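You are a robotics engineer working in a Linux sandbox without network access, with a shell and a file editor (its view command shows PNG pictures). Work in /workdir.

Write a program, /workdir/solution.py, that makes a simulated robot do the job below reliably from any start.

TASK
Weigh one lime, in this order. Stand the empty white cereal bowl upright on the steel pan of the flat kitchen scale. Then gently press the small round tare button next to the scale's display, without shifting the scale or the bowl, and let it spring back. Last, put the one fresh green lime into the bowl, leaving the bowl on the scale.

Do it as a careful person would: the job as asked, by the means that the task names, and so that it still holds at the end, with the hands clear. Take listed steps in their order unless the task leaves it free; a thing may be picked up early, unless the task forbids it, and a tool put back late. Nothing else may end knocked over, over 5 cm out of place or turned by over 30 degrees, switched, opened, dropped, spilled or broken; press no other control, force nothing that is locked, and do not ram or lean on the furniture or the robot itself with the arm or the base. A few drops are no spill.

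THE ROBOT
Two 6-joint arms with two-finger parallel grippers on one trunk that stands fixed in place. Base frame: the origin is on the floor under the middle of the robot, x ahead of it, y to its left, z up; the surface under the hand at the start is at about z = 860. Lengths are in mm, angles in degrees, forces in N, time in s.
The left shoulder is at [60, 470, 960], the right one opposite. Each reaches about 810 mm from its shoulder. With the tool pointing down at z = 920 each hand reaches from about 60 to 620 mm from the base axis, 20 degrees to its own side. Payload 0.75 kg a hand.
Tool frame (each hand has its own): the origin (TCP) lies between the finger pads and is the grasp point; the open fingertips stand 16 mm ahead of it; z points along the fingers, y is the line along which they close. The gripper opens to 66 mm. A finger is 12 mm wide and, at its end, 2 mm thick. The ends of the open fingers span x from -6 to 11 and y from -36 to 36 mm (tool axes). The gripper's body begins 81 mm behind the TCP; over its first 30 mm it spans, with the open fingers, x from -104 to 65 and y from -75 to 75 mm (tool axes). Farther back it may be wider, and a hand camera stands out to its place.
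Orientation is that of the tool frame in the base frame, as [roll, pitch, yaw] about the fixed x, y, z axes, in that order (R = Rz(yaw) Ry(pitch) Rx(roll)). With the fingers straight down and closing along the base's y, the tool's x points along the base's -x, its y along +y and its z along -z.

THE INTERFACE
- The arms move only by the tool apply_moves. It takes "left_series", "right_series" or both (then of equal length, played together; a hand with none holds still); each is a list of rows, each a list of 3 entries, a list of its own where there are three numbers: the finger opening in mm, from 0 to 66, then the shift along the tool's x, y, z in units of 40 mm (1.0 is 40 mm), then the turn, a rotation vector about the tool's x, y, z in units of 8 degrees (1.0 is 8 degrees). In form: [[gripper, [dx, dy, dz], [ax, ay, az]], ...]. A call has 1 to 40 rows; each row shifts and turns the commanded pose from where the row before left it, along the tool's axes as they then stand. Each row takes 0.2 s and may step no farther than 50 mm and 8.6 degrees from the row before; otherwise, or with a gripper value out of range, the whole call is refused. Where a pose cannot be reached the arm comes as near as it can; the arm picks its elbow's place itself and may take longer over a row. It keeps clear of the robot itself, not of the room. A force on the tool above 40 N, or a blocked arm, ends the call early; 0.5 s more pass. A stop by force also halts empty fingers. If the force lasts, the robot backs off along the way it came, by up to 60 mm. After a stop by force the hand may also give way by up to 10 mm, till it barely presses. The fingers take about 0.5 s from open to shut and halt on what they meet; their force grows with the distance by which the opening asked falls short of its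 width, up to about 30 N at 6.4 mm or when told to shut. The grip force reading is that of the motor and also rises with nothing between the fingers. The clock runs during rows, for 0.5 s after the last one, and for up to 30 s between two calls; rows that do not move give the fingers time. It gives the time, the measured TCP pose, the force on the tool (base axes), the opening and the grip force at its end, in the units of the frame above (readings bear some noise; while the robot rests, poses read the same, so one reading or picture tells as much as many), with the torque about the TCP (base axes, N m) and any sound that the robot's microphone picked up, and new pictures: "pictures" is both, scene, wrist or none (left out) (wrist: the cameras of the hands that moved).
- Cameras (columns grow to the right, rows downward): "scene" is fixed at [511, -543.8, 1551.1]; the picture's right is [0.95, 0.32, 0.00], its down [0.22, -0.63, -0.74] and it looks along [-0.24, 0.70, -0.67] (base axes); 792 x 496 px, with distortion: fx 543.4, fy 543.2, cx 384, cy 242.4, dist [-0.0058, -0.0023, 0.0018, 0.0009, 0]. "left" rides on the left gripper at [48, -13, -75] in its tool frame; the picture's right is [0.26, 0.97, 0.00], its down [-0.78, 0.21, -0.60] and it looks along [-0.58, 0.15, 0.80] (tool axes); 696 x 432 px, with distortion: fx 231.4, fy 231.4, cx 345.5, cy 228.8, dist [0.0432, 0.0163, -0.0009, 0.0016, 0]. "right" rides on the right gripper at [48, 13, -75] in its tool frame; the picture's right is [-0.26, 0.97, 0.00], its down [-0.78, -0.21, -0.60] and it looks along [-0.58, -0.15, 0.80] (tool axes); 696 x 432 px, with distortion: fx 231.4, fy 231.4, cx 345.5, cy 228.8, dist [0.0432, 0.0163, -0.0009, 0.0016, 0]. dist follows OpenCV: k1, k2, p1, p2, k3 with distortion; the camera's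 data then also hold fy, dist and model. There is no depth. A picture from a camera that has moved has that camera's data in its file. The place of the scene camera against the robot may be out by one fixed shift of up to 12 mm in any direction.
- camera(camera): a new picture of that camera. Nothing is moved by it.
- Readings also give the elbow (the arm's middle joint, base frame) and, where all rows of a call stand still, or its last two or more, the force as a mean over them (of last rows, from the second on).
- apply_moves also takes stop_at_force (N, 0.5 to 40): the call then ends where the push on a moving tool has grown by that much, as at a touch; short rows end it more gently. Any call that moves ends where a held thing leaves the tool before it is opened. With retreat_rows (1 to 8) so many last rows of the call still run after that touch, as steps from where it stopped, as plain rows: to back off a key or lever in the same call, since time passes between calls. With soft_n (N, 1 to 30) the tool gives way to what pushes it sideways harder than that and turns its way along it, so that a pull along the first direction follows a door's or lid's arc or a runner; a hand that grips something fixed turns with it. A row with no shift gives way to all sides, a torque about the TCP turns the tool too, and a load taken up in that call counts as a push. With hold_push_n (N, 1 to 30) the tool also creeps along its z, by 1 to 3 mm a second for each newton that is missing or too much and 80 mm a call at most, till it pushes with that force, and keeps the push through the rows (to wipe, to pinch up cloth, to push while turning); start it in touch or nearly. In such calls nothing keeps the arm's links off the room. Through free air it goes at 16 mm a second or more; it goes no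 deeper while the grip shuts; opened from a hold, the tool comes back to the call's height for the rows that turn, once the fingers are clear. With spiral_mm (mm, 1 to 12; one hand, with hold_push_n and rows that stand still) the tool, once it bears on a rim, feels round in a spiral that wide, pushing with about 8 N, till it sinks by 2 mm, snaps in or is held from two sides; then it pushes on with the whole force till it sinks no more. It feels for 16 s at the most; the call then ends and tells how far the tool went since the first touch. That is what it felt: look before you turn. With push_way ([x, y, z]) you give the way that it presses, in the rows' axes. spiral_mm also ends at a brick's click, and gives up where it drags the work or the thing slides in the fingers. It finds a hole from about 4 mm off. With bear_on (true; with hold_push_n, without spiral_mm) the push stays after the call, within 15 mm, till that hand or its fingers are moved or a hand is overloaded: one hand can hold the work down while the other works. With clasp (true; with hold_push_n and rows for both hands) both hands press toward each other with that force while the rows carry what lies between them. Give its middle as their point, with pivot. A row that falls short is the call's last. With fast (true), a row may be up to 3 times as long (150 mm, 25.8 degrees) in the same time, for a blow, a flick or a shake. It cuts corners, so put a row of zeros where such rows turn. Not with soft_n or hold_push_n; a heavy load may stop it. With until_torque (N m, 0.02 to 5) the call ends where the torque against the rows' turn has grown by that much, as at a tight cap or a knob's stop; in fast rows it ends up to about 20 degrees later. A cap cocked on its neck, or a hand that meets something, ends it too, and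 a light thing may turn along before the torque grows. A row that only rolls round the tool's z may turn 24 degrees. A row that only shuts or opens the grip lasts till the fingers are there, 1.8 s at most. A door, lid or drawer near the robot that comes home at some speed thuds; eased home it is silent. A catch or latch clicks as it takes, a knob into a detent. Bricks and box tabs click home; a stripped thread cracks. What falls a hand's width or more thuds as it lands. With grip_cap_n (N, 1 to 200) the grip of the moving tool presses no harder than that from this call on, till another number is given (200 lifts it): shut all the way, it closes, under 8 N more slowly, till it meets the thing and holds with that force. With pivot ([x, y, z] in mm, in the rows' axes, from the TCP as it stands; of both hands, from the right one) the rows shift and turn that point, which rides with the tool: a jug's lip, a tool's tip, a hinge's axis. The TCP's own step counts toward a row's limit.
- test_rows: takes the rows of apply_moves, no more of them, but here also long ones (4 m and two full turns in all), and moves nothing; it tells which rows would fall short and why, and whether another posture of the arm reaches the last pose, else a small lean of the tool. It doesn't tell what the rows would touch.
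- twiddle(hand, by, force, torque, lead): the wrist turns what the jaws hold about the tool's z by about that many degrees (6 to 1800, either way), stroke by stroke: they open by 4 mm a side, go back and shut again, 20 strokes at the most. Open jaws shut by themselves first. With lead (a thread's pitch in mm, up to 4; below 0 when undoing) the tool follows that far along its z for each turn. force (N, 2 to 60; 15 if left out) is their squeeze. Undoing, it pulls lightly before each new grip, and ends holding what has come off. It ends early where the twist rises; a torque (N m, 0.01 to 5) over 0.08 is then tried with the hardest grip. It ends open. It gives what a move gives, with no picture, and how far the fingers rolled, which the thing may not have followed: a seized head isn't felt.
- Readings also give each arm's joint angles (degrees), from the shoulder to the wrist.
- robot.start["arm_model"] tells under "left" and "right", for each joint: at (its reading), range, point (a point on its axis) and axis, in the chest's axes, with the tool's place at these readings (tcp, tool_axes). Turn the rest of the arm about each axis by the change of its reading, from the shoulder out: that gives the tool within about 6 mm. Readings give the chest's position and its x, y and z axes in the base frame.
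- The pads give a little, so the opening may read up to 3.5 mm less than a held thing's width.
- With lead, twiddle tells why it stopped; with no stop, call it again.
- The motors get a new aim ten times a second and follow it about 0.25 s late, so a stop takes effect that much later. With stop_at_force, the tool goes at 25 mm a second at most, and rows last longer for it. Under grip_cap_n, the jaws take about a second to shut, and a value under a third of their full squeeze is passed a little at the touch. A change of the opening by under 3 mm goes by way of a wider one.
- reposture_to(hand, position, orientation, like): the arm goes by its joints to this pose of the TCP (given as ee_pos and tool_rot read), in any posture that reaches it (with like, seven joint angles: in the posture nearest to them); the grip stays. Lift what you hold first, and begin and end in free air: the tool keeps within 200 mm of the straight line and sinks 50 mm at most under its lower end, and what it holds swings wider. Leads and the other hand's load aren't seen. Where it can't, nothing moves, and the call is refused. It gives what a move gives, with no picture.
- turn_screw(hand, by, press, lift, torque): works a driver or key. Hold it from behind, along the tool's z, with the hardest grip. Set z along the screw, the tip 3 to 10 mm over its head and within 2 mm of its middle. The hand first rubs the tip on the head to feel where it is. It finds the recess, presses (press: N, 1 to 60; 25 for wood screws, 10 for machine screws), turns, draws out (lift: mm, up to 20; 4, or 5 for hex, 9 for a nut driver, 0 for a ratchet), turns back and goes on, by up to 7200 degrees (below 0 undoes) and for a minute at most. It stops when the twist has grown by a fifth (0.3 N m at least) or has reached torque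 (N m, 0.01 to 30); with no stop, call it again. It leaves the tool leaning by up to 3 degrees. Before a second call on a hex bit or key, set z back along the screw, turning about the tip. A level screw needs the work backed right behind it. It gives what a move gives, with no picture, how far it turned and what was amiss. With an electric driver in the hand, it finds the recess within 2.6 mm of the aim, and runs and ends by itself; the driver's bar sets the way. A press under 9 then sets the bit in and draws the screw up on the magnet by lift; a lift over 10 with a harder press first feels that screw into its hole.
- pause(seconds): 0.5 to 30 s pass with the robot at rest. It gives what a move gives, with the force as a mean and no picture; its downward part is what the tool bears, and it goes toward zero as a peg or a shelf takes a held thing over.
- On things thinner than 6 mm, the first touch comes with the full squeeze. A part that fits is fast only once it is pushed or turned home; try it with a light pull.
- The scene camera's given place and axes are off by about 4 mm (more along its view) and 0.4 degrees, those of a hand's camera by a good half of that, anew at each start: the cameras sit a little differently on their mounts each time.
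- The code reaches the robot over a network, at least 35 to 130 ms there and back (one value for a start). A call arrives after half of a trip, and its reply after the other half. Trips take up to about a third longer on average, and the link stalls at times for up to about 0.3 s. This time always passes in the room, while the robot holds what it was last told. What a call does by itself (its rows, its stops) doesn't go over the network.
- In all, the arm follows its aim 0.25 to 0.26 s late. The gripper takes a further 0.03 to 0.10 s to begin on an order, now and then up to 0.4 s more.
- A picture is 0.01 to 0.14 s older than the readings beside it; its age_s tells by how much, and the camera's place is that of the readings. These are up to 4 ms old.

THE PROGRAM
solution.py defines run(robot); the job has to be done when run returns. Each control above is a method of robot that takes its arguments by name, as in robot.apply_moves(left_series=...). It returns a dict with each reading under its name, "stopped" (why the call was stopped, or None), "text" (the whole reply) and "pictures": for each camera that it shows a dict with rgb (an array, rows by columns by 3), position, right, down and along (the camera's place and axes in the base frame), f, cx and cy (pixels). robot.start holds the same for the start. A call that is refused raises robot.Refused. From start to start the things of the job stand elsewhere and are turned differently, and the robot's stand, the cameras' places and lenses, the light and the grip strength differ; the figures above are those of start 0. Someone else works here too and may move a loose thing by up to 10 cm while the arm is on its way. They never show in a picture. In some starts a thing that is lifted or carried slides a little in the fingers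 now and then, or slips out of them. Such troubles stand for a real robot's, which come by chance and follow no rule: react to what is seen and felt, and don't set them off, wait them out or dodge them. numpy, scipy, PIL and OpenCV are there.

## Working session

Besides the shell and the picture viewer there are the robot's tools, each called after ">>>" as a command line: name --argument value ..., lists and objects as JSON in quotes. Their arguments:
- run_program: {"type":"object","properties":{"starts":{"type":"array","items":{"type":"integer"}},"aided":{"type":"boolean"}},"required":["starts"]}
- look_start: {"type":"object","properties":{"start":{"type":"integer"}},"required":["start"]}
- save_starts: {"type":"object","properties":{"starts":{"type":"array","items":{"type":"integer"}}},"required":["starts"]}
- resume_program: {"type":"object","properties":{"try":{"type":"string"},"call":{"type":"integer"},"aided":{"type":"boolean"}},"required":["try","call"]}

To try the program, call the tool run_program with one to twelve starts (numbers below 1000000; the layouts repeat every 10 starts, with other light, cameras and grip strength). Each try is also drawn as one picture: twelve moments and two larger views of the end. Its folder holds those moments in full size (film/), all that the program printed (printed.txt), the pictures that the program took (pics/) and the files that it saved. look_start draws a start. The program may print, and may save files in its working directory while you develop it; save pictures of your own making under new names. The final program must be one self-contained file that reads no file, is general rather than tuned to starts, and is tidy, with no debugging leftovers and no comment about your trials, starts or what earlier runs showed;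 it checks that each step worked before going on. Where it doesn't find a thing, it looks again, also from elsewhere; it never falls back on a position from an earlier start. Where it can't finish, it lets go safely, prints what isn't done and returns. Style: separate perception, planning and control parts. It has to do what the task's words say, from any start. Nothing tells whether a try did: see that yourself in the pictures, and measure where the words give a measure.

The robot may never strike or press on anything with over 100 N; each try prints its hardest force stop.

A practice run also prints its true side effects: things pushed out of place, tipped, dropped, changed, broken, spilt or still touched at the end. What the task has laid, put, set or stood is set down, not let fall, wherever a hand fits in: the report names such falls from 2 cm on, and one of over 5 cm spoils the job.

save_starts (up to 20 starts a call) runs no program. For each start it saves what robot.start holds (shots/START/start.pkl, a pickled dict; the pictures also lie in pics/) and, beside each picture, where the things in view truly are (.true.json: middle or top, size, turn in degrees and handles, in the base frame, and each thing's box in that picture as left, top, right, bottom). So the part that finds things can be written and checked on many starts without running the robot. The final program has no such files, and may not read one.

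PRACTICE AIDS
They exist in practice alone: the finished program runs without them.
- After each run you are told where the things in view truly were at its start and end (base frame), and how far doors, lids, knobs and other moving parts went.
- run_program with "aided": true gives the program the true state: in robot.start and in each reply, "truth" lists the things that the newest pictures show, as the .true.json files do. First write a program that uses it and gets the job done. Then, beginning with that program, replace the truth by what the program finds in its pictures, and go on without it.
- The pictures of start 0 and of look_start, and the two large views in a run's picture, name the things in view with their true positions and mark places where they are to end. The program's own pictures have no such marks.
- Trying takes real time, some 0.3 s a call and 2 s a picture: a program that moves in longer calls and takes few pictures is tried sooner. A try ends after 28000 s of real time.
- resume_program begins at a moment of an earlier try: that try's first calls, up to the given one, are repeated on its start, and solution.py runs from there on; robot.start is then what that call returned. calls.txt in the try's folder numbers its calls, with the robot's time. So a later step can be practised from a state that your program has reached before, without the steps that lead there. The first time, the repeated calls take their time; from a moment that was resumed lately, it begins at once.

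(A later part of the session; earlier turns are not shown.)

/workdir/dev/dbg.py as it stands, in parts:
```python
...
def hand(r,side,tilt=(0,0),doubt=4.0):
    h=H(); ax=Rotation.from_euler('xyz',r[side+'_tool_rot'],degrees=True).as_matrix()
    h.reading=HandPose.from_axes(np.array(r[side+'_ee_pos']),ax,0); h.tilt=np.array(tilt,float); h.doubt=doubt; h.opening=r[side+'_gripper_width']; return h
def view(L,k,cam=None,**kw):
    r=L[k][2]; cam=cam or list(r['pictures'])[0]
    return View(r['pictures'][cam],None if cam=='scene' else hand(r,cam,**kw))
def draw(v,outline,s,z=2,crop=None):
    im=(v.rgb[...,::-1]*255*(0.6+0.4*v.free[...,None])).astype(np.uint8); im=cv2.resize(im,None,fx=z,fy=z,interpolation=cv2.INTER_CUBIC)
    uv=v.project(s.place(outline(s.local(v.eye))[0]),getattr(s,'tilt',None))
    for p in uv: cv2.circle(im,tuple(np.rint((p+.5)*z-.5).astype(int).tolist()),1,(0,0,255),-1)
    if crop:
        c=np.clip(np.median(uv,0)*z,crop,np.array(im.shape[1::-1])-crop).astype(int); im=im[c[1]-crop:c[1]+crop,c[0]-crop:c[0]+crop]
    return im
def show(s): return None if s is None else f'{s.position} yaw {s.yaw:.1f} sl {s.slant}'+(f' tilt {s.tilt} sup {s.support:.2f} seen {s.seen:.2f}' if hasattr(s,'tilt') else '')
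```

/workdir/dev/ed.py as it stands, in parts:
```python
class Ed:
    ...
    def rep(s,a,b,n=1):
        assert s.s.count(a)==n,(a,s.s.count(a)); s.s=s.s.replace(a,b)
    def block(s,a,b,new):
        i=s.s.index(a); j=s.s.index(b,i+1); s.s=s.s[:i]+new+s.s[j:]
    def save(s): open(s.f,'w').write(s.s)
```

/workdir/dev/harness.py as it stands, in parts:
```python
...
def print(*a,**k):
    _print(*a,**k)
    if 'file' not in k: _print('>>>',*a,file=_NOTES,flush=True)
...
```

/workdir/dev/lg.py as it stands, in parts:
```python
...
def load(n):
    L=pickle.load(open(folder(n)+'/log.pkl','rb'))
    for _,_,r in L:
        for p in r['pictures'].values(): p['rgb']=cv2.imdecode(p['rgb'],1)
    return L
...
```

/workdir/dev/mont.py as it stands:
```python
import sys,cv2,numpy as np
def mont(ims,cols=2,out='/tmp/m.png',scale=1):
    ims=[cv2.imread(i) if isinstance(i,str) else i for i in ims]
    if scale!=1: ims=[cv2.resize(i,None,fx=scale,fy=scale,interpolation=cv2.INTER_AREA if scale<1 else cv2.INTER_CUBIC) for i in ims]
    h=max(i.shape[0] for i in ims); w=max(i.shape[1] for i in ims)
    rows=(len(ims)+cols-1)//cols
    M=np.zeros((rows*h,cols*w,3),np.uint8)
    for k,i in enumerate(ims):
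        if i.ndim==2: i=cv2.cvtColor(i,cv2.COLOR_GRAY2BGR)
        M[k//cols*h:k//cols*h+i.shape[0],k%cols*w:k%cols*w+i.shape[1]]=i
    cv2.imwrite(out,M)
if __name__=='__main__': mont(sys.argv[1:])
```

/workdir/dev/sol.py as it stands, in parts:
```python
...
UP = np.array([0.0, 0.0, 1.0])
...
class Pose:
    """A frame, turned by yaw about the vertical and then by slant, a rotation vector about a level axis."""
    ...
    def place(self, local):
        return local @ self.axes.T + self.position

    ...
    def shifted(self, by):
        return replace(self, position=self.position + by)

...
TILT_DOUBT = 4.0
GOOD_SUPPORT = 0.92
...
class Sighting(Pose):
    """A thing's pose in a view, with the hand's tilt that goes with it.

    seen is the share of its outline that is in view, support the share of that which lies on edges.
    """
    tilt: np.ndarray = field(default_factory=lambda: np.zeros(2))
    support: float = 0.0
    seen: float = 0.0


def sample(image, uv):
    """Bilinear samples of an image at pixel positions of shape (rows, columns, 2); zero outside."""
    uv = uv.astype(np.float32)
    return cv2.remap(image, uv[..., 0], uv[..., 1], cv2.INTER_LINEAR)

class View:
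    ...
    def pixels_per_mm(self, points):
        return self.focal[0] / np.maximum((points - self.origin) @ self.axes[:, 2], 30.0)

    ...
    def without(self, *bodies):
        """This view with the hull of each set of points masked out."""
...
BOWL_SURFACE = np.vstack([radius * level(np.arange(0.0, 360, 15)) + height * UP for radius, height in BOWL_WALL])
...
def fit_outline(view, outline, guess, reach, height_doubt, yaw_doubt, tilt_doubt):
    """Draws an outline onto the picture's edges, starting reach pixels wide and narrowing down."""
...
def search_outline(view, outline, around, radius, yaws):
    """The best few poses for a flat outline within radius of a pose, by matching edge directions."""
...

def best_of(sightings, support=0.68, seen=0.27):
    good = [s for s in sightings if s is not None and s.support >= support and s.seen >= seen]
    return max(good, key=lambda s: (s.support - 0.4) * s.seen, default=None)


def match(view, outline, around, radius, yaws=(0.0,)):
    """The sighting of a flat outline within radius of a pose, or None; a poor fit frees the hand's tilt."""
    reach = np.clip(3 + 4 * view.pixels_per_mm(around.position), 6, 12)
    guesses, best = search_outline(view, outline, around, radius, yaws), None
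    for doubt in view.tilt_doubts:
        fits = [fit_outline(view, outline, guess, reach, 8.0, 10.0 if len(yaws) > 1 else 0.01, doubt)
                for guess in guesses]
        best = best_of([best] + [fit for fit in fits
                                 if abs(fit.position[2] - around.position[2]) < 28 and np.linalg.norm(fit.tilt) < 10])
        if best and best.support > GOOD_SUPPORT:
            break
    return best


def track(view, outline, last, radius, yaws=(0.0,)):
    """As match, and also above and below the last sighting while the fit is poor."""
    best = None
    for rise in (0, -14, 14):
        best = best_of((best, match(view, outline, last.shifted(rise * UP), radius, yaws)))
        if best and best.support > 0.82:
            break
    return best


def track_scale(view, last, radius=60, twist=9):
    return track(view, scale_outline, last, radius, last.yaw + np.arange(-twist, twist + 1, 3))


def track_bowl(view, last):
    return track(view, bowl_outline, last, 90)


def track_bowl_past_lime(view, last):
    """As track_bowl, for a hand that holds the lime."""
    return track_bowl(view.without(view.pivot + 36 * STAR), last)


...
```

```bash
cd /workdir/dev; cat t10.py; cat ed.py; cat build.sh; cat harness.py; cat an.py; cat fs.py; cat nt.sh; ls ../runs
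```

```text
import sys,glob,re,os
from multiprocessing import Pool
from dbg import *
def one(d):
    n=os.path.basename(d); L=load(n); out=[]; tilt={'left':None,'right':None}; scene={}; cnt=0
    for line in open(d+'/notes.txt'):
        m=re.match(r'#(\d+) ',line)
        if m: k=int(m.group(1)); continue
        m=re.match(r'\s+(track_scale|track_bowl): (None|\[(.*?)\] yaw (\S+) slant \[.*?\] tilt \[(.*?)\] sup (\S+) seen (\S+))',line)
        if not m: continue
        r=L[k][2]; cam=list(r['pictures'])[0]
        if cam=='scene' or scene.get('k')==k: continue
        scene['k']=k; cnt+=1
        if cnt>16: break
        tr={t['name']:t for t in r['truth']}
        for j in range(k,-1,-1):
            for t in L[j][2].get('truth',[]): tr.setdefault(t['name'],t)
        bowl=Pose(np.array(tr['cereal bowl']['centre'])+34*UP); first=tilt[cam] is None
        v=view(L,k,tilt=(0,0) if first else tilt[cam],doubt=4.0 if first else 1.2)
        res=[]
        for off in ([(10,-10,22),(-10,10,-14)] if first else [(3,3,3)]):
            if m.group(1)=='track_scale':
                s=track_scale(v.without(bowl.shifted(np.array(off)).place(BOWL_SURFACE)),Pose(np.array(tr['kitchen scale']['centre'])+9*UP+off,0.0 if first else scene.get(cam,0)))
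                if s: scene[cam]=s.yaw
            else: s=(track_bowl_past_lime if 35<r[cam+'_gripper_width']<50 else track_bowl)(v,bowl.shifted(np.array(off)))
            res.append(s)
        for s in res:
            if s: tilt[cam]=s.tilt
            ref=None if m.group(2)=='None' else np.array(m.group(3).split(),float)
            if s is None or ref is None or np.linalg.norm(s.position-ref)>5 or s.support<0.8: out.append(f'{n} #{k} {m.group(1)} first={first} {show(s)} | was {m.group(2)[:200]}')
    return '\n'.join(out)
if __name__=='__main__':
    with Pool(2) as p:
        for o in p.imap(one,sorted(sum((glob.glob('/workdir/runs/'+a+'*') for a in sys.argv[1:]),[]))):
            if o: print(re.sub(r' sl(ant)? \[ ?-?0\. +-?0\.\]','',o),flush=True)
class Ed:
    def __init__(s,f='/workdir/dev/sol.py'): s.f=f; s.s=open(f).read()
    def rep(s,a,b,n=1):
        assert s.s.count(a)==n,(a,s.s.count(a)); s.s=s.s.replace(a,b)
    def block(s,a,b,new):
        i=s.s.index(a); j=s.s.index(b,i+1); s.s=s.s[:i]+new+s.s[j:]
    def save(s): open(s.f,'w').write(s.s)
cd /workdir/dev; cat sol.py harness.py > ../solution.py


# ---- development harness ----
import pickle as _pickle, traceback as _tb, time as _time
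_WATCH=['track_scale','track_bowl','track_lime','find_lime','find_scale_and_bowl','reads_zero','find_carried_bowl','plan_lime_release']
_LOG=[]; _NOTES=open('notes.txt','w')
np.set_printoptions(suppress=True,precision=1,linewidth=220)
def note(*a): print(*a,file=_NOTES,flush=True)
def _pack(r):
    r=dict(r); r['pictures']={k:{**p,'rgb':cv2.imencode('.png',np.ascontiguousarray(p['rgb']))[1]} for k,p in r.get('pictures',{}).items()}; return r
class _Recorder:
    def __init__(s,robot): s._r=robot; s.start=robot.start; s.Refused=robot.Refused; _LOG.append(('start',{},_pack(robot.start)))
    def __getattr__(s,name):
        def call(**kw):
            r=getattr(s._r,name)(**kw); _LOG.append((name,kw,_pack(r))); o=''
            for h in ('left','right'):
                if h+'_series' in kw or kw.get('hand')==h:
                    o+=f" {h[0]} n{len(kw.get(h+'_series',[]))} {r[h+'_ee_pos']} F{r[h+'_ft_force']} w{r[h+'_gripper_width']}/{r[h+'_grasp_force']}"
            extra={k:v for k,v in kw.items() if 'series' not in k and k!='pictures'}
            known=('t:','left','right','chest','taken')
            words=[l for l in r['text'].split('\n') if not l.startswith(known)]
            note(f"#{len(_LOG)-1} t{r.get('t')}{o} {extra or ''} {list(r['pictures']) or ''} {r['stopped'] or ''} {words or ''}")
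            return r
        return call
def _watch(name):
    f=globals()[name]
    def g(*a,**k):
        t=_time.process_time(); r=f(*a,**k)
        for x in (r if isinstance(r,tuple) else [r]):
            if isinstance(x,Sighting): note(f'    {name}: {x.position} yaw {x.yaw:.1f} slant {x.slant} tilt {x.tilt} sup {x.support:.2f} seen {x.seen:.2f} ({_time.process_time()-t:.1f}s)')
            elif isinstance(x,Pose): note(f'    {name}: {x.position} yaw {x.yaw:.1f} lean {np.linalg.norm(x.slant):.0f}')
            else: note(f'    {name}: {x}')
        return r
    globals()[name]=g
for _n in _WATCH:
    if _n in globals(): _watch(_n)
_follow=Arm._follow
def _f(s,*a,**k):
    _follow(s,*a,**k); print(f'        lag {s.lag} rot {s.reading.slant-s.aim.slant} {s.reading.yaw-s.aim.yaw:.1f} stretch {np.linalg.norm(s.aim.place(WRIST)-SHOULDERS[s.side]):.0f} q {np.array(s.reply[s.side+"_joint angles"])[4:]}',file=_NOTES)
Arm._follow=_f
_il=Job.inspect_load
def _i(s,a):
    e=bowl_in_hand(a)[0].shifted(-s.offsets[a.side]); note('    expected',e.position); return _il(s,a)
Job.inspect_load=_i
_print=print
def print(*a,**k):
    _print(*a,**k)
    if 'file' not in k: _print('>>>',*a,file=_NOTES,flush=True)
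_run=run
def run(robot):
    try: _run(_Recorder(robot))
    except BaseException: note(_tb.format_exc()); raise
    finally: _pickle.dump(_LOG,open('log.pkl','wb'))
import pickle,sys,glob,re,numpy as np
np.set_printoptions(suppress=True,precision=0,linewidth=200)
for d in sorted(glob.glob(f'/workdir/runs/{sys.argv[1]}_start*'),key=lambda s:int(s.split('start')[-1])):
    L=pickle.load(open(d+'/log.pkl','rb')); N=open(d+'/notes.txt').read()
    T={}; hist=[]
    for n,kw,r in L:
        T=dict(T); T.update({t['name']:t for t in r.get('truth',[])}); hist.append(T)
    o=[]; held={'left':0,'right':0}; F=0; placed=None; tilt=0
    for i,(n,kw,r) in enumerate(L):
        for h in held:
            if h+'_series' in kw:
                g=kw[h+'_series'][0][0]; w=r[h+'_gripper_width']; F=max(F,np.linalg.norm(r[h+'_ft_force']))
                if g==0 and w>1.2:
                    if not held[h]: o.append(f'{h[0]}grip{w:.0f}')
                    elif abs(w-held[h])>1.5: o.append(f'w{w:.0f}@{i}')
                    held[h]=w
                elif held[h]:
                    nm='cereal bowl' if held[h]<25 else 'lime'; held[h]=0
                    if T:
                        o.append(f"{'LOST' if g==0 else 'fall'}{hist[i-1][nm]['centre'][2]-hist[min(i+2,len(L)-1)][nm]['centre'][2]:.0f}")
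                        if nm!='lime': placed=i
                    elif g==0: o.append('LOST')
    if T and placed:
        P=np.array([h['cereal bowl']['centre'] for h in hist[placed:]]); s=np.array(hist[-1]['kitchen scale']['centre'])
        o.append(f"off{P[0,:2]-s[:2]-[18,0]} shift{np.linalg.norm(P-P[0],axis=1).max():.0f} tilt{max(h['cereal bowl']['tilt'] for h in hist[placed:])}")
    sup={k:min([float(x) for x in re.findall(k+r':.*sup ([\d.]+)',N)] or [0]) for k in ('track_scale','track_bowl','track_lime','find_lime','and_bowl')}
    print(d.split('/')[-1],' '.join(o),f'F{F:.0f}',' '.join(f'{v:.2f}' for v in sup.values()),'None:',re.findall(r'(\w+): None',N),re.findall(r'reads_zero: (\w+)',N),'lean',re.findall(r'release.*lean (\d+)',N)[-1:],re.findall(r'heard: (\w+)',N),re.findall(r'>>> (Set.*|Not.*)',N))
import sys,glob,re,numpy as np
for d in sorted(glob.glob(f'/workdir/runs/{sys.argv[1]}_start*'),key=lambda s:int(s.split('start')[-1])):
    N=open(d+'/notes.txt').read()
    m=re.findall(r'#\d+ t[\d.]+ ([lr]) n\d+ \[.*?\] F(\[.*?\]).*\n\s+lag .* stretch (\d+)',N)
    v=sorted([(int(s),h,round(float(np.linalg.norm(eval(F))))) for h,F,s in m if int(s)>545])
    best={}
    for s,h,F in v:
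        k=(h,s//10); best[k]=max(best.get(k,(0,0)),(F,s))
    print(d.split('/')[-1],' '.join(f'{k[0]}{b[1]}:{b[0]}' for k,b in sorted(best.items())))
# compact notes of the latest run of a start
d=$(ls -d /workdir/runs/*_start$1 | tail -1)
awk '/^#/{printf "\n%s",$0;next} /^        lag/{sub(/ +/," ");sub(/ rot .* stretch/," st");sub(/ q .*/,"");printf "%s",$0;next} {printf "\n%s",$0}' $d/notes.txt | sed -E 's/ slant \[ ?-?0\. +-?0\.\]//; s/ tilt \[ ?-?0\. +-?0\.\]//; s/  +/ /g' | cut -c1-220
002_start0
003_start1
003_start3
003_start5
004_start3
005_start0
005_start1
006_start0
006_start2
006_start3
006_start4
006_start5
006_start6
007_start0
007_start10
007_start11
007_start12
007_start13
007_start7
007_start8
007_start9
008_start14
008_start15
008_start16
008_start17
008_start18
008_start19
008_start20
008_start21
008_start22
008_start23
008_start24
008_start25
009_start24
010_start17
011_start0
011_start13
011_start16
011_start17
011_start18
011_start24
011_start5
011_start9
012_start13
012_start18
012_start24
012_start26
012_start27
012_start28
012_start29
012_start30
012_start31
012_start32
012_start5
012_start9
013_start18
013_start33
013_start34
013_start35
013_start36
013_start37
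013_start38
013_start39
013_start40
013_start41
013_start42
013_start43
```

```bash
cd /workdir/dev; cat dbg.py; cat lg.py; cat tr.py; nproc; free -g
```

```text
from lg import load
from sol import *
from mont import mont
import sol
np.set_printoptions(suppress=True,precision=1)
class H: pass
def hand(r,side,tilt=(0,0),doubt=4.0):
    h=H(); ax=Rotation.from_euler('xyz',r[side+'_tool_rot'],degrees=True).as_matrix()
    h.reading=HandPose.from_axes(np.array(r[side+'_ee_pos']),ax,0); h.tilt=np.array(tilt,float); h.doubt=doubt; h.opening=r[side+'_gripper_width']; return h
def view(L,k,cam=None,**kw):
    r=L[k][2]; cam=cam or list(r['pictures'])[0]
    return View(r['pictures'][cam],None if cam=='scene' else hand(r,cam,**kw))
def draw(v,outline,s,z=2,crop=None):
    im=(v.rgb[...,::-1]*255*(0.6+0.4*v.free[...,None])).astype(np.uint8); im=cv2.resize(im,None,fx=z,fy=z,interpolation=cv2.INTER_CUBIC)
    uv=v.project(s.place(outline(s.local(v.eye))[0]),getattr(s,'tilt',None))
    for p in uv: cv2.circle(im,tuple(np.rint((p+.5)*z-.5).astype(int).tolist()),1,(0,0,255),-1)
    if crop:
        c=np.clip(np.median(uv,0)*z,crop,np.array(im.shape[1::-1])-crop).astype(int); im=im[c[1]-crop:c[1]+crop,c[0]-crop:c[0]+crop]
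    return im
def show(s): return None if s is None else f'{s.position} yaw {s.yaw:.1f} sl {s.slant}'+(f' tilt {s.tilt} sup {s.support:.2f} seen {s.seen:.2f}' if hasattr(s,'tilt') else '')
import pickle,cv2,glob,sys,numpy as np
from mont import mont
def folder(n): return sorted(glob.glob(f'/workdir/runs/*_start{n}'))[-1] if str(n).isdigit() else '/workdir/runs/'+n
def load(n):
    L=pickle.load(open(folder(n)+'/log.pkl','rb'))
    for _,_,r in L:
        for p in r['pictures'].values(): p['rgb']=cv2.imdecode(p['rgb'],1)
    return L
if __name__=='__main__':
    L=load(sys.argv[1]); ims=[]
    for a in sys.argv[4:]:
        k=int(a.rstrip('sw'))
        for c,p in L[k][2]['pictures'].items():
            if a[-1]=='s' and c!='scene' or a[-1]=='w' and c=='scene': continue
            im=p['rgb'][...,::-1].copy(); cv2.putText(im,f'{k} {c}',(5,25),0,0.9,(0,255,255),2); ims.append(im)
    mont(ims,int(sys.argv[2]),scale=float(sys.argv[3]))
from lg import *
L=load(sys.argv[1]); last={}
for i,(n,kw,r) in enumerate(L):
    for t in r.get('truth',[]):
        if t['name'] in ('cereal bowl','lime','kitchen scale','kitchen scale tare button'):
            v=(t['centre'],t.get('tilt'),t.get('now'),t.get('yaw'))
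            if last.get(t['name'])!=v: print(i,r.get('t'),t['name'],v)
            last[t['name']]=v
2
               total        used        free      shared  buff/cache   available
Mem:               3           0           3           0           0           3
Swap:              0           0           0
```

```bash
cd /workdir/dev; cp sol.py sol_v10.py; cat > p5.py <<'EOF'
from ed import Ed
e=Ed()
e.block('def best_of(sightings','def track_bowl_past_lime','''def best_of(sightings, support=0.68, seen=0.27):
    good = [s for s in sightings if s is not None and s.support >= support and s.seen >= seen]
    return max(good, key=lambda s: s.merit, default=None)


def first_good(sightings):
    """The first sighting that fits well, or else the best; a later one has to be clearly better."""
    best = None
    for sighting in sightings:
        if sighting and (best is None or sighting.merit > 1.08 * best.merit):
            best = sighting
        if best and best.support > GOOD_SUPPORT:
            break
    return best


def match(view, outline, around, radius, yaws=(0.0,)):
    """The sighting of a flat outline within radius of a pose, or None; a poor fit frees the hand's tilt."""
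    reach = np.clip(3 + 4 * view.pixels_per_mm(around.position), 6, 12)
    guesses = search_outline(view, outline, around, radius, yaws)

    def best_fit(tilt_doubt):
        fits = (fit_outline(view, outline, guess, reach, 8.0, 10.0 if len(yaws) > 1 else 0.01, tilt_doubt)
                for guess in guesses)
        return best_of(f for f in fits if abs(f.position[2] - around.position[2]) < 28 and np.linalg.norm(f.tilt) < 10)

    return first_good(map(best_fit, view.tilt_doubts))


def match_near(view, outline, last, radius, yaws=(0.0,)):
    """As match, and also above and below the last sighting while the fit is poor."""
    return first_good(match(view, outline, last.shifted(rise * UP), radius, yaws) for rise in (0, -14, 14))


def track_scale(view, last, radius=60, twist=9):
    return match_near(view, scale_outline, last, radius, last.yaw + np.arange(-twist, twist + 1, 3))


def track_bowl(view, last):
    return match_near(view, bowl_outline, last, 90)


''')
e.rep('''    seen: float = 0.0

''','''    seen: float = 0.0

    @property
    def merit(self):
        return (self.support - 0.4) * self.seen

''')
e.save()
EOF
python p5.py
cat > t11.py <<'EOF'
import sys,glob,re,os,pickle
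from multiprocessing import Pool
from dbg import *
def one(d):
    n=os.path.basename(d); L=load(n); out=[]; tilt={'left':None,'right':None}; scene={}; cnt=0
    for line in open(d+'/notes.txt'):
        m=re.match(r'#(\d+) ',line)
        if m: k=int(m.group(1)); continue
        m=re.match(r'\s+(track_scale|track_bowl): (None|\[(.*?)\] yaw (\S+) slant \[.*?\] tilt \[(.*?)\] sup (\S+) seen (\S+))',line)
        if not m: continue
        r=L[k][2]; cam=list(r['pictures'])[0]
        if cam=='scene' or scene.get('k')==k: continue
        scene['k']=k; cnt+=1
        if cnt>16: break
        tr={t['name']:t for t in r['truth']}
        for j in range(k,-1,-1):
            for t in L[j][2].get('truth',[]): tr.setdefault(t['name'],t)
        bowl=Pose(np.array(tr['cereal bowl']['centre'])+34*UP); first=tilt[cam] is None
        v=view(L,k,tilt=(0,0) if first else tilt[cam],doubt=4.0 if first else 1.2)
        res=[]
        for off in ([(10,-10,22),(-10,10,-14),(0,0,3)] if first else [(3,3,3)]):
            if m.group(1)=='track_scale':
                s=track_scale(v.without(bowl.shifted(np.array(off)).place(BOWL_SURFACE)),Pose(np.array(tr['kitchen scale']['centre'])+9*UP+off,0.0 if first else scene.get(cam,0)))
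                if s: scene[cam]=s.yaw
            else: s=(track_bowl_past_lime if 35<r[cam+'_gripper_width']<50 else track_bowl)(v,bowl.shifted(np.array(off)))
            res.append(s)
        for s in res:
            if s: tilt[cam]=s.tilt
        ref=None if m.group(2)=='None' else (np.array(m.group(3).split(),float),np.array(m.group(5).split(),float),float(m.group(6)))
        out.append((n,k,m.group(1),first,res,ref))
    return out
if __name__=='__main__':
    with Pool(2) as p: R=sum(p.map(one,sorted(sum((glob.glob('/workdir/runs/'+a+'*') for a in sys.argv[1:]),[]))),[])
    pickle.dump(R,open('/tmp/t11.pkl','wb'))
EOF
cat > t11s.py <<'EOF'
import pickle
from dbg import *
R=pickle.load(open('/tmp/t11.pkl','rb'))
D=[];T=[]
for n,k,w,first,res,ref in R:
    if first:
        if any(s is None for s in res): print(n,k,w,'first None',[s is None for s in res]); continue
        d=max(np.linalg.norm(s.position-res[2].position) for s in res); t=max(np.linalg.norm(s.tilt-res[2].tilt) for s in res); D.append(d); T.append(t)
        if d>7: print(n,k,w,'spread',round(d,1),round(t,1),[f'{s.position[2]:.0f}/{s.support:.2f}' for s in res])
print('first spread',np.percentile(D,[50,90,100]),np.percentile(T,[50,90,100]))
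D=[]
for n,k,w,first,res,ref in R:
    if not first:
        s=res[0]
        if s is None or ref is None: print(n,k,w,show(s),'ref',ref); continue
        d=np.linalg.norm(s.position-ref[0]); D.append(d)
        if d>4.5 or s.support<0.8: print(n,k,w,round(d,1),show(s).replace(' sl [0. 0.]',''),'ref',ref[0],ref[1],ref[2])
print('later',np.percentile(D,[50,90,100]),len(D))
EOF
time python t11.py 013 012; python t11s.py
```

```text
012_start13 35 track_scale spread 7.4 1.6 ['889/0.90', '881/0.92', '882/0.90']
012_start27 37 track_scale spread 7.1 1.5 ['887/0.94', '879/0.97', '880/0.97']
012_start28 38 track_scale spread 8.4 1.3 ['881/0.91', '871/0.88', '879/0.94']
013_start33 38 track_scale spread 8.3 1.7 ['893/0.84', '883/0.93', '884/0.87']
013_start35 33 track_scale spread 8.2 1.7 ['889/0.90', '875/0.93', '881/0.94']
013_start37 33 track_scale spread 8.4 1.7 ['880/0.85', '870/0.88', '878/0.89']
013_start39 40 track_scale spread 7.3 1.9 ['889/0.91', '881/0.96', '882/0.94']
013_start41 33 track_scale spread 9.9 2.5 ['896/0.84', '884/0.87', '886/0.90']
first spread [5.2 7.7 9.9] [1.2 1.7 2.5]
012_start18 62 track_bowl 15.1 [549.8   8.3 935.1] yaw -0.0 tilt [2.  4.5] sup 1.00 seen 0.56 ref [537.6  14.3 941.8] [-2.1  1.6] 0.71
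012_start18 63 track_bowl [549.7   8.4 935.6] yaw -0.0 sl [0. 0.] tilt [2.3 4.6] sup 1.00 seen 0.38 ref None
012_start18 64 track_bowl 11.4 [548.9   9.6 935.9] yaw 0.0 sl [-0.  0.] tilt [2.1 4.9] sup 1.00 seen 0.55 ref [539.7  15.8 938.3] [-1.9  1.6] 0.84
012_start18 65 track_bowl 6.1 [551.1  10.9 936.3] yaw -0.0 sl [-0.  0.] tilt [1.8 5.5] sup 1.00 seen 0.40 ref [546.6  15.  935.1] [-1.5  1.6] 0.89
012_start28 7 track_bowl 4.9 [491.8 229.9 941.3] yaw 0.0 sl [ 0. -0.] tilt [-1.9  0.4] sup 0.95 seen 0.85 ref [492.6 230.2 936.5] [-2.4 -0.4] 0.86
012_start28 11 track_bowl 5.9 [479.4 282.6 936.8] yaw 0.0 sl [ 0. -0.] tilt [-2.4 -1.5] sup 0.91 seen 0.84 ref [484.2 280.8 939.8] [-2.1 -0.2] 0.92
012_start28 40 track_scale None ref None
012_start28 41 track_scale None ref None
012_start28 42 track_scale 7.2 [539.9   9.  878.3] yaw -5.7 tilt [1.4 5.5] sup 0.92 seen 0.66 ref [532.8  10.1 878.1] [0.2 2. ] 0.86
012_start28 53 track_scale 6.6 [539.9  12.6 878.9] yaw -5.6 tilt [1.5 5.7] sup 0.97 seen 0.63 ref [533.5  13.4 880. ] [0.6 2.1] 0.81
012_start28 64 track_bowl 9.0 [553.    3.  940.4] yaw 0.0 sl [ 0. -0.] tilt [1.7 5.8] sup 0.97 seen 0.53 ref [544.2   4.6 939.3] [0.3 2.1] 0.84
012_start28 65 track_bowl 5.7 [552.    2.4 939.8] yaw -0.0 tilt [2.  5.8] sup 0.91 seen 0.38 ref [546.8   3.9 938. ] [0.7 2.2] 1.0
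012_start29 7 track_bowl 6.6 [436.6 181.5 928.2] yaw 0.0 sl [ 0. -0.] tilt [ 1.4 -0.1] sup 0.95 seen 0.84 ref [441.6 180.4 924. ] [0.7 0.1] 0.93
012_start29 8 track_bowl 4.8 [437.3 182.1 927.8] yaw -0.0 sl [ 0. -0.] tilt [ 1.5 -0.2] sup 0.95 seen 0.82 ref [440.3 181.7 924. ] [ 0.6 -0.3] 0.9
012_start31 7 track_bowl 5.1 [445.7 185.4 930.4] yaw -0.0 tilt [-2.7  1.5] sup 0.90 seen 0.86 ref [445.2 185.5 935.5] [-2.3  2.3] 0.9
012_start31 11 track_bowl 7.1 [376.2 176.1 928.8] yaw -0.0 tilt [-2.9  1.8] sup 0.92 seen 0.87 ref [375.1 175.2 935.7] [-1.9  2.6] 0.84
012_start31 60 track_bowl 5.6 [494.8 -19.  948.3] yaw 0.0 sl [ 0. -0.] tilt [ 3.5 -1.4] sup 0.98 seen 0.42 ref [497.9 -14.8 950.3] [1.3 0.2] 0.94
012_start32 8 track_bowl 5.8 [434.1 182.5 937.3] yaw 0.0 sl [ 0. -0.] tilt [-0.9 -1.5] sup 0.97 seen 0.66 ref [437.7 179.4 940.7] [-0.  -0.2] 0.87
012_start32 9 track_bowl 4.6 [434.7 181.8 937.7] yaw 0.0 tilt [-0.8 -1.6] sup 0.99 seen 0.66 ref [437.5 180.2 941. ] [-0.4 -0. ] 0.92
012_start5 8 track_bowl 4.5 [495.9 180.7 929.8] yaw -0.0 sl [ 0. -0.] tilt [-3.9  2.3] sup 0.95 seen 0.82 ref [494.8 181.  934.2] [-3.5  3.1] 0.91
012_start9 7 track_bowl 6.1 [435.6 182.2 930.5] yaw 0.0 sl [ 0. -0.] tilt [ 1.1 -0.5] sup 0.95 seen 0.72 ref [441.1 179.7 929.5] [1.1 0.3] 0.86
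012_start9 8 track_bowl 5.5 [436.6 182.8 930.3] yaw -0.0 sl [-0. -0.] tilt [ 1.1 -0.5] sup 0.99 seen 0.68 ref [440.5 180.  932.9] [1.7 0.8] 0.88
013_start18 36 track_scale None ref None
013_start18 37 track_scale None ref None
013_start18 47 track_scale 7.5 [539.1  10.4 873.1] yaw -5.7 tilt [1.9 4.9] sup 0.94 seen 0.71 ref [532.4  12.8 875.5] [0.1 1.3] 0.89
013_start18 58 track_bowl 12.4 [552.    4.2 936.5] yaw 0.0 tilt [1.9 5.2] sup 1.00 seen 0.52 ref [540.4   8.1 938.6] [-1.   1.5] 0.75
013_start18 59 track_bowl 5.8 [551.6   4.  936.5] yaw -0.0 tilt [2.2 5.3] sup 1.00 seen 0.37 ref [548.    8.3 935.2] [-0.8  1.7] 0.86
013_start34 11 track_bowl 6.6 [396.9 252.8 935.9] yaw 0.0 sl [-0. -0.] tilt [-3.6  0. ] sup 0.96 seen 0.78 ref [402.1 250.1 939. ] [-3.1  1.5] 0.89
013_start34 12 track_bowl 6.0 [397.3 254.2 934.1] yaw 0.0 sl [ 0. -0.] tilt [-3.7 -0.4] sup 0.96 seen 0.77 ref [401.5 252.4 938.1] [-3.3  1.4] 0.88
013_start36 7 track_bowl 6.1 [435.6 178.8 928. ] yaw 0.0 sl [ 0. -0.] tilt [2.  0.8] sup 0.95 seen 0.72 ref [439.7 174.4 928. ] [2.6 1.3] 0.82
013_start36 8 track_bowl 5.5 [436.9 180.  927.7] yaw 0.0 sl [-0. -0.] tilt [2.  0.6] sup 0.96 seen 0.68 ref [440.2 176.6 930.4] [2.9 1.8] 0.87
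013_start37 7 track_bowl 5.3 [438.  175.8 934.3] yaw -0.0 sl [ 0. -0.] tilt [-3.  -1.6] sup 0.93 seen 0.78 ref [442.4 173.5 936.3] [-2.7 -0.5] 0.9
013_start38 36 track_scale None ref None
013_start38 37 track_scale None ref None
013_start38 57 track_bowl 11.1 [552.4   5.6 938.2] yaw 0.0 tilt [1.7 5.2] sup 1.00 seen 0.49 ref [542.1   9.3 940. ] [-1.1  1.8] 0.73
013_start39 11 track_bowl 4.9 [489.1 139.3 926.1] yaw -0.0 sl [-0.  0.] tilt [1.  0.4] sup 0.91 seen 0.86 ref [484.4 140.7 926.1] [ 1.1 -0.6] 0.95
013_start39 12 track_bowl 4.7 [488.2 138.4 926.7] yaw -0.0 sl [ 0. -0.] tilt [1.6 0.1] sup 0.92 seen 0.80 ref [484.8 141.5 926. ] [ 1.1 -0.6] 0.91
013_start40 38 track_scale [528.2  23.8 876.7] yaw 1.8 sl [-0. -0.] tilt [-3.7  0.8] sup 0.98 seen 0.54 ref None
013_start40 39 track_scale [531.3  24.5 877.1] yaw 1.2 sl [-0. -0.] tilt [-4.   0.6] sup 0.97 seen 0.65 ref None
013_start40 43 track_scale [527.8  24.6 876.3] yaw 1.8 sl [ 0. -0.] tilt [-3.9  0.6] sup 0.93 seen 0.56 ref None
013_start40 44 track_scale [527.4  24.9 877.2] yaw 1.9 sl [ 0. -0.] tilt [-4.   0.6] sup 0.97 seen 0.53 ref None
013_start40 45 track_scale [531.   25.  877.4] yaw 1.1 sl [-0. -0.] tilt [-4.2  0.6] sup 0.95 seen 0.64 ref None
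013_start40 49 track_scale [527.7  24.4 876.4] yaw 1.6 sl [ 0. -0.] tilt [-4.1  0.5] sup 0.95 seen 0.54 ref None
013_start40 50 track_scale [527.2  24.6 877.8] yaw 1.8 sl [ 0. -0.] tilt [-4.1  0.5] sup 0.98 seen 0.54 ref None
013_start40 51 track_scale [530.8  25.  877.1] yaw 1.1 sl [-0. -0.] tilt [-4.2  0.5] sup 0.98 seen 0.67 ref None
013_start42 7 track_bowl 5.7 [435.6 179.3 931.9] yaw 0.0 sl [ 0. -0.] tilt [-0.7 -1.6] sup 0.95 seen 0.73 ref [440.3 176.2 932.9] [-0.2 -0.6] 0.85
013_start42 8 track_bowl 5.1 [435.8 179.2 931.5] yaw 0.0 sl [ 0. -0.] tilt [-0.6 -1.7] sup 0.95 seen 0.72 ref [439.  176.8 934.7] [ 0.1 -0.4] 0.91
013_start42 35 track_scale 1.3 [479.7 -39.3 876.9] yaw -4.6 sl [ 0. -0.] tilt [ 2.4 -0.4] sup 0.76 seen 0.36 ref [480.8 -39.  876.3] [0.8 0.1] 0.7
013_start43 73 track_scale 13.1 [530.5  32.4 883. ] yaw 2.1 sl [-0. -0.] tilt [ 0.9 -1.9] sup 0.98 seen 0.64 ref [541.4  27.1 888. ] [2.1 0.7] 0.88
later [ 0.9  5.3 15.1] 242
real	2m18.780s
user	4m29.786s
sys	0m1.272s
```

```bash
cd /workdir/dev; sh nt.sh 38 | sed -n 45,80p; cat > /tmp/a.py <<'EOF'
import sys; sys.path.insert(0,'/workdir/dev')
from dbg import *
L=load('013_start38'); ims=[]
tr={}
for k in (34,35,36,37,38):
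    r=L[k][2]
    for j in range(k,-1,-1):
        for t in L[j][2].get('truth',[]): tr.setdefault(t['name'],t)
    if not r['pictures']: continue
    v=view(L,k,tilt=(1.7,5.2),doubt=1.2)
    bowl=Pose(np.array(tr['cereal bowl']['centre'])+34*UP+[8,-15,-3])
    v=v.without(bowl.place(BOWL_SURFACE))
    g=Pose(np.array([540,10,875.]),-5.7)
    gs=search_outline(v,scale_outline,g,60,g.yaw+np.arange(-9,10,3))
    fits=[fit_outline(v,scale_outline,x,10,8,10,1.2) for x in gs+[g]]
    for f in fits: print(k,show(f))
    ims.append(draw(v,scale_outline,fits[-1],z=1))
mont(ims,2,scale=1)
EOF
python /tmp/a.py
```

```text
#31 t51.3 l n13 [267.3, 315.1, 1113.6] F[9.4, -7.3, 7.5] w65.8/0.1 lag [ 2.3 -4.9 -6.4] st 435
#32 t52.1 l n0 [266.6, 317.7, 1113.2] F[2.6, -3.7, -2.6] w65.8/0.0 {'hand': 'left', 'position': [265.0, 320.0, 1120.0], 'orientation': [178.5628339726968, 2.490787740396928, 89.9687548799211], 'like': [35.7, -19.3, 0.0, 
#33 tNone {'camera': 'scene'} ['scene'] 
 track_scale: [529.1 26.5 886. ] yaw 0.1 sup 0.98 seen 0.85 (0.4s)
 find_scale_and_bowl: [529.1 26.5 886. ] yaw 0.1 sup 0.98 seen 0.85 (1.0s)
 find_scale_and_bowl: [542.2 15.2 954. ] yaw 0.0 sup 0.92 seen 1.00 (1.0s)
 find_lime: [ 300.5 -169.9 891.5] yaw -44.5 sup 1.00 seen 1.00 (0.2s)
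#34 t57.1 r n15 [410.7, -67.8, 1019.4] F[-12.8, -15.1, -5.5] w66.0/0.1 ['right'] lag [-1.5 -3.4 -8. ] st 527
 track_scale: [528.2 12.5 878.7] yaw -6.2 tilt [-1.7 1.8] sup 0.88 seen 0.66 (0.4s)
#35 t59.3 r n5 [422.8, -50.0, 951.4] F[-0.4, 0.2, 4.9] w0.0/25.8 ['right'] lag [-0.3 -1.2 -3.8] st 522
 track_scale: [533.8 9.2 874.5] yaw -6.5 tilt [-1.4 1.7] sup 0.91 seen 0.55 (0.4s)
#36 t61.2 r n4 [432.3, -44.8, 914.0] F[-10.0, -10.9, 2.0] w0.0/25.7 ['right'] lag [-3.8 -2.4 -7.3] st 524
 track_scale: None
#37 t63.2 r n5 [409.3, -72.5, 929.7] F[14.7, 15.9, -1.7] w0.0/26.0 ['right'] lag [ -0.3 -0. -23.9] st 496
 track_scale: None
#38 t65.2 r n5 [410.7, -40.5, 983.2] F[-13.2, -16.9, -6.4] w0.0/25.6 ['right'] lag [-2.2 -2. -8.6] st 537
 track_scale: [530.4 10.7 872.5] yaw -6.0 tilt [-1.1 1.7] sup 0.87 seen 0.67 (0.4s)
#39 t67.9 r n8 [440.1, -33.4, 906.3] F[-1.8, -1.4, 4.7] w0.0/26.1 lag [-2.2 -1.5 -3.7] st 531
#40 t68.6 r n1 [440.0, -33.7, 902.2] F[2.4, 4.6, 5.7] w0.0/25.2 lag [-2.2 -1.2 -2.8] st 529
#41 t69.6 r n2 [440.3, -33.8, 899.8] F[2.9, 3.2, 5.5] w0.0/25.5 lag [-1.9 -1.2 -3.2] st 529
#42 t70.5 r n2 [440.6, -33.5, 898.1] F[2.2, 2.9, 5.4] w0.0/25.9 lag [-1.5 -0.8 -2.9] st 528
#43 t71.5 r n2 [440.9, -33.4, 896.3] F[3.3, 5.8, 7.7] w0.0/25.5 ['heard: click'] lag [-0.9 -0.5 -2.7] st 527
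#44 t72.4 r n2 [441.0, -32.9, 895.0] F[3.6, 4.3, 9.3] w0.0/25.7 lag [-0.8 0. -0.5] st 527
#45 t74.0 r n5 [439.0, -35.8, 974.0] F[-0.1, -0.1, -8.4] w0.0/25.8 lag [ -1. -1.8 -34.4] st 562
#46 t76.6 r n10 [439.5, -35.3, 976.7] F[-0.1, -0.1, -7.9] w0.0/25.4 ['right'] lag [ -0.5 -1.3 -31.7] st 562
 track_scale: [530.7 13.8 874.7] yaw -5.6 tilt [-0.7 1.8] sup 0.86 seen 0.72 (0.4s)
 reads_zero: True
#47 t78.2 r n3 [439.7, -34.9, 1002.4] F[-4.6, -5.9, -8.7] w0.0/26.0 lag [ -0.3 -0.9 -27.6] st 571
#48 t81.6 r n14 [269.4, -315.0, 1112.5] F[9.6, 8.5, 6.9] w66.1/0.1 lag [ 4.4 5. -7.5] st 445
#49 t82.3 r n0 [268.0, -317.2, 1113.1] F[8.5, 7.1, 3.2] w66.1/0.1 {'hand': 'right', 'position': [265.0, -320.0, 1120.0], 'orientation': [178.26453732979388, -1.0961484341539254, -89.98339730975468], 'like': [36.3, -15.9,
#50 tNone {'camera': 'scene'} ['scene'] 
 track_scale: [529.2 26.5 886.2] yaw 0.1 sup 1.00 seen 0.86 (0.4s)
 find_scale_and_bowl: [529.2 26.5 886.2] yaw 0.1 sup 1.00 seen 0.86 (1.0s)
 find_scale_and_bowl: [542.2 15.3 954.2] yaw 0.0 sup 0.92 seen 1.00 (1.0s)
 find_lime: [ 300.5 -169.8 891.6] yaw -44.1 sup 1.00 seen 1.00 (0.2s)
#51 t86.4 r n9 [286.4, -195.8, 1018.3] F[0.1, -0.3, 5.3] w66.1/0.0 ['right'] lag [ 1.1 0.3 -1.1] st 422
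34 [538.7   8.2 873.6] yaw -5.2 sl [-0.  0.] tilt [1.4 5.4] sup 0.89 seen 0.67
34 [538.7   8.3 873.6] yaw -5.2 sl [-0.  0.] tilt [1.4 5.4] sup 0.89 seen 0.67
34 [538.7   8.2 873.5] yaw -5.3 sl [-0.  0.] tilt [1.4 5.4] sup 0.89 seen 0.67
34 [538.7   8.2 873.6] yaw -5.2 sl [-0.  0.] tilt [1.4 5.4] sup 0.89 seen 0.67
35 [538.1   7.1 874.2] yaw -5.5 sl [0. 0.] tilt [1.8 5.5] sup 0.92 seen 0.56
35 [523.2   7.6 877.6] yaw -5.7 sl [-0. -0.] tilt [1.7 4.9] sup 0.46 seen 0.62
35 [538.1   7.1 874.3] yaw -5.5 sl [0. 0.] tilt [1.8 5.5] sup 0.92 seen 0.56
35 [538.1   7.1 874.2] yaw -5.5 sl [0. 0.] tilt [1.8 5.5] sup 0.92 seen 0.56
36 [525.1 -43.5 867.8] yaw -5.3 sl [ 0. -0.] tilt [1.8 5.1] sup 0.40 seen 0.61
36 [538.2   7.6 873.6] yaw -6.1 sl [ 0. -0.] tilt [1.7 5.2] sup 0.83 seen 0.28
36 [525.6   9.  873.6] yaw -6.1 sl [-0. -0.] tilt [1.6 5.2] sup 0.44 seen 0.43
36 [538.2   7.5 873.5] yaw -6.1 sl [ 0. -0.] tilt [1.7 5.2] sup 0.82 seen 0.28
37 [511.2 -39.2 872.6] yaw -5.1 sl [-0.  0.] tilt [1.7 5.4] sup 0.29 seen 0.56
37 [521.  -44.7 876.6] yaw -1.0 sl [0. 0.] tilt [1.7 5.2] sup 0.32 seen 0.48
37 [523.6  -1.8 875.1] yaw -3.1 sl [0. 0.] tilt [1.7 5.2] sup 0.57 seen 0.18
37 [537.9   4.  875. ] yaw -5.6 sl [-0.  0.] tilt [1.7 5.2] sup 1.00 seen 0.05
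38 [537.8   7.1 872.6] yaw -5.4 sl [-0.  0.] tilt [1.4 5.5] sup 0.93 seen 0.68
38 [537.7   7.4 872.9] yaw -5.3 sl [-0.  0.] tilt [1.4 5.5] sup 0.93 seen 0.67
38 [525.2   8.2 872.4] yaw -5.5 sl [-0.  0.] tilt [1.4 5.4] sup 0.48 seen 0.72
38 [537.9   7.1 872.6] yaw -5.4 sl [-0.  0.] tilt [1.4 5.5] sup 0.93 seen 0.68
```

View /tmp/m.png

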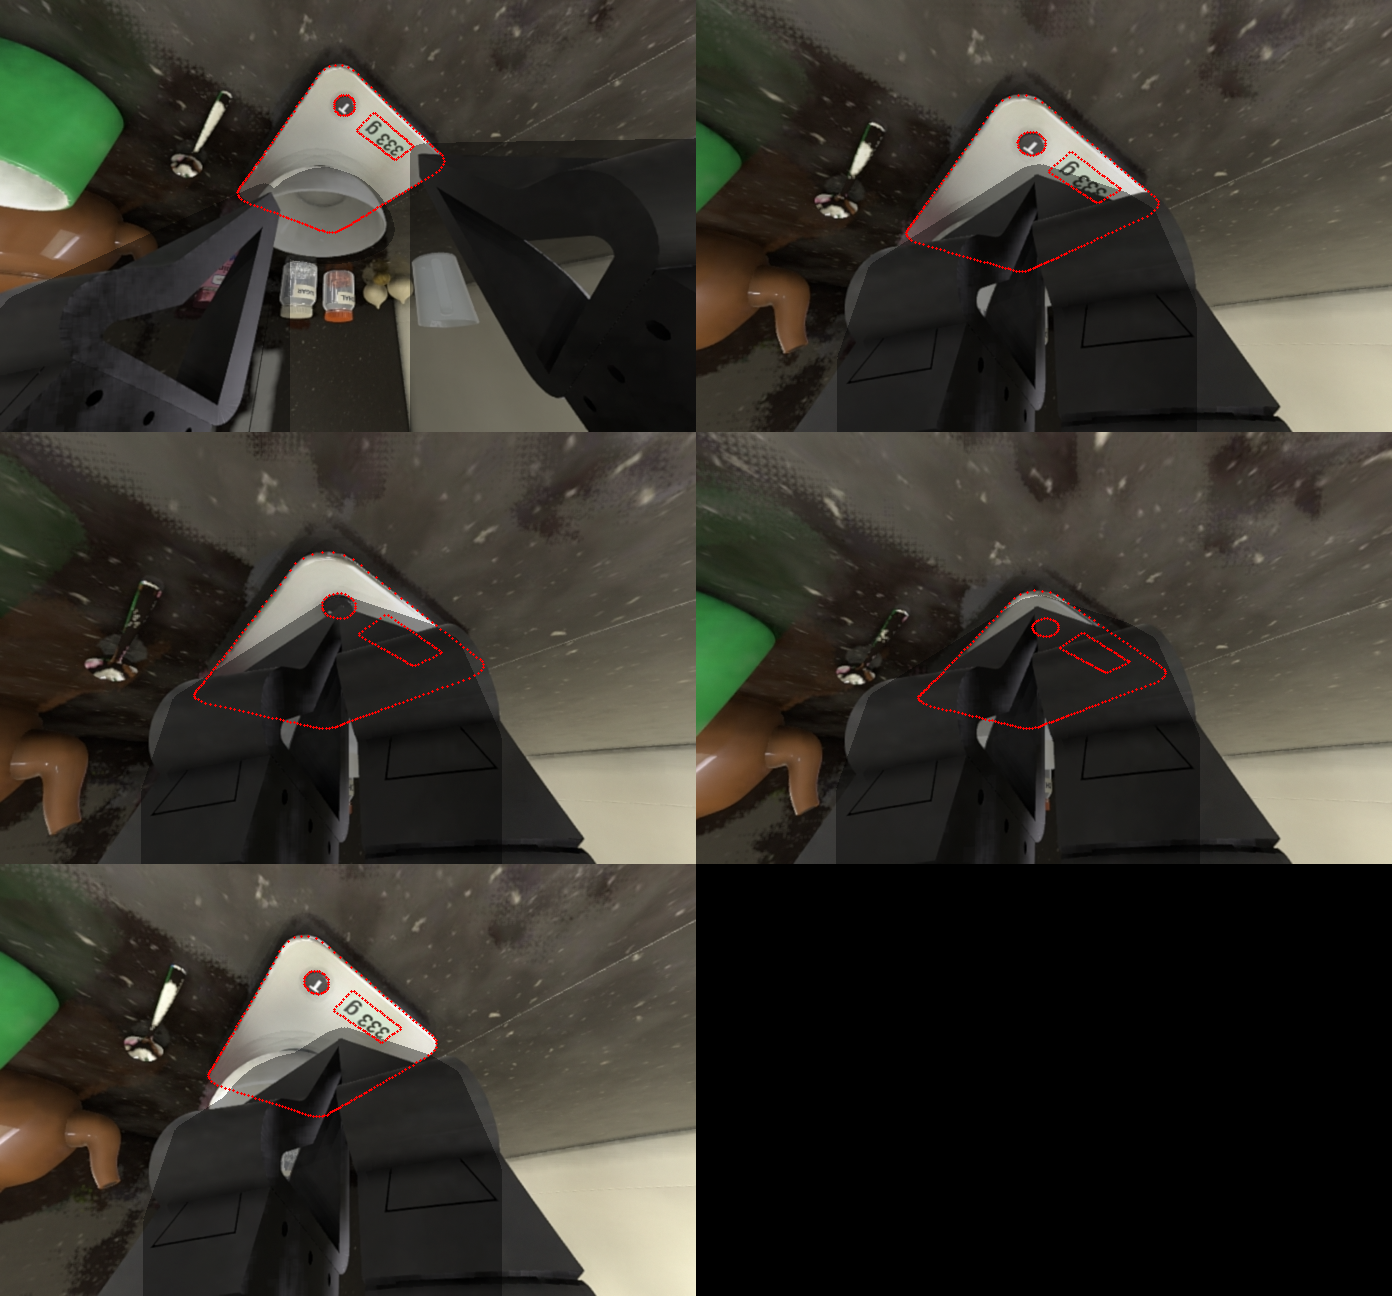

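```bash
cd /workdir/dev; cat > p6.py <<'EOF'
from ed import Ed
e=Ed()
e.rep('(60, 28))','(66, 36))')
e.rep('((0, 0, 0), (10, 0, -30), (-15, 25, -65), (30, -35, -90))','((0, 0, 0), (-10, 0, -45), (-15, 25, -70), (30, -35, -90))')
e.rep('''            self.pivot, self.tilt, self.tilt_doubts = hand.reading.position, hand.tilt, sorted({hand.doubt, TILT_DOUBT})
''','''            self.pivot, self.tilt = hand.reading.position, hand.tilt
            self.tilt_doubts = sorted({hand.doubt, TILT_DOUBT})
''')
e.rep('''    hue, saturation, value = np.moveaxis(cv2.cvtColor(cv2.GaussianBlur(view.rgb, (0, 0), 0.8), cv2.COLOR_RGB2HSV), -1, 0)
''','''    hue, saturation, value = cv2.split(cv2.cvtColor(cv2.GaussianBlur(view.rgb, (0, 0), 0.8), cv2.COLOR_RGB2HSV))
''')
e.save()
EOF
python p6.py; awk 'length>120{print FILENAME": "FNR": "length}' sol.py; sh build.sh; python -c "import sol"
```

```text
(no output)
```

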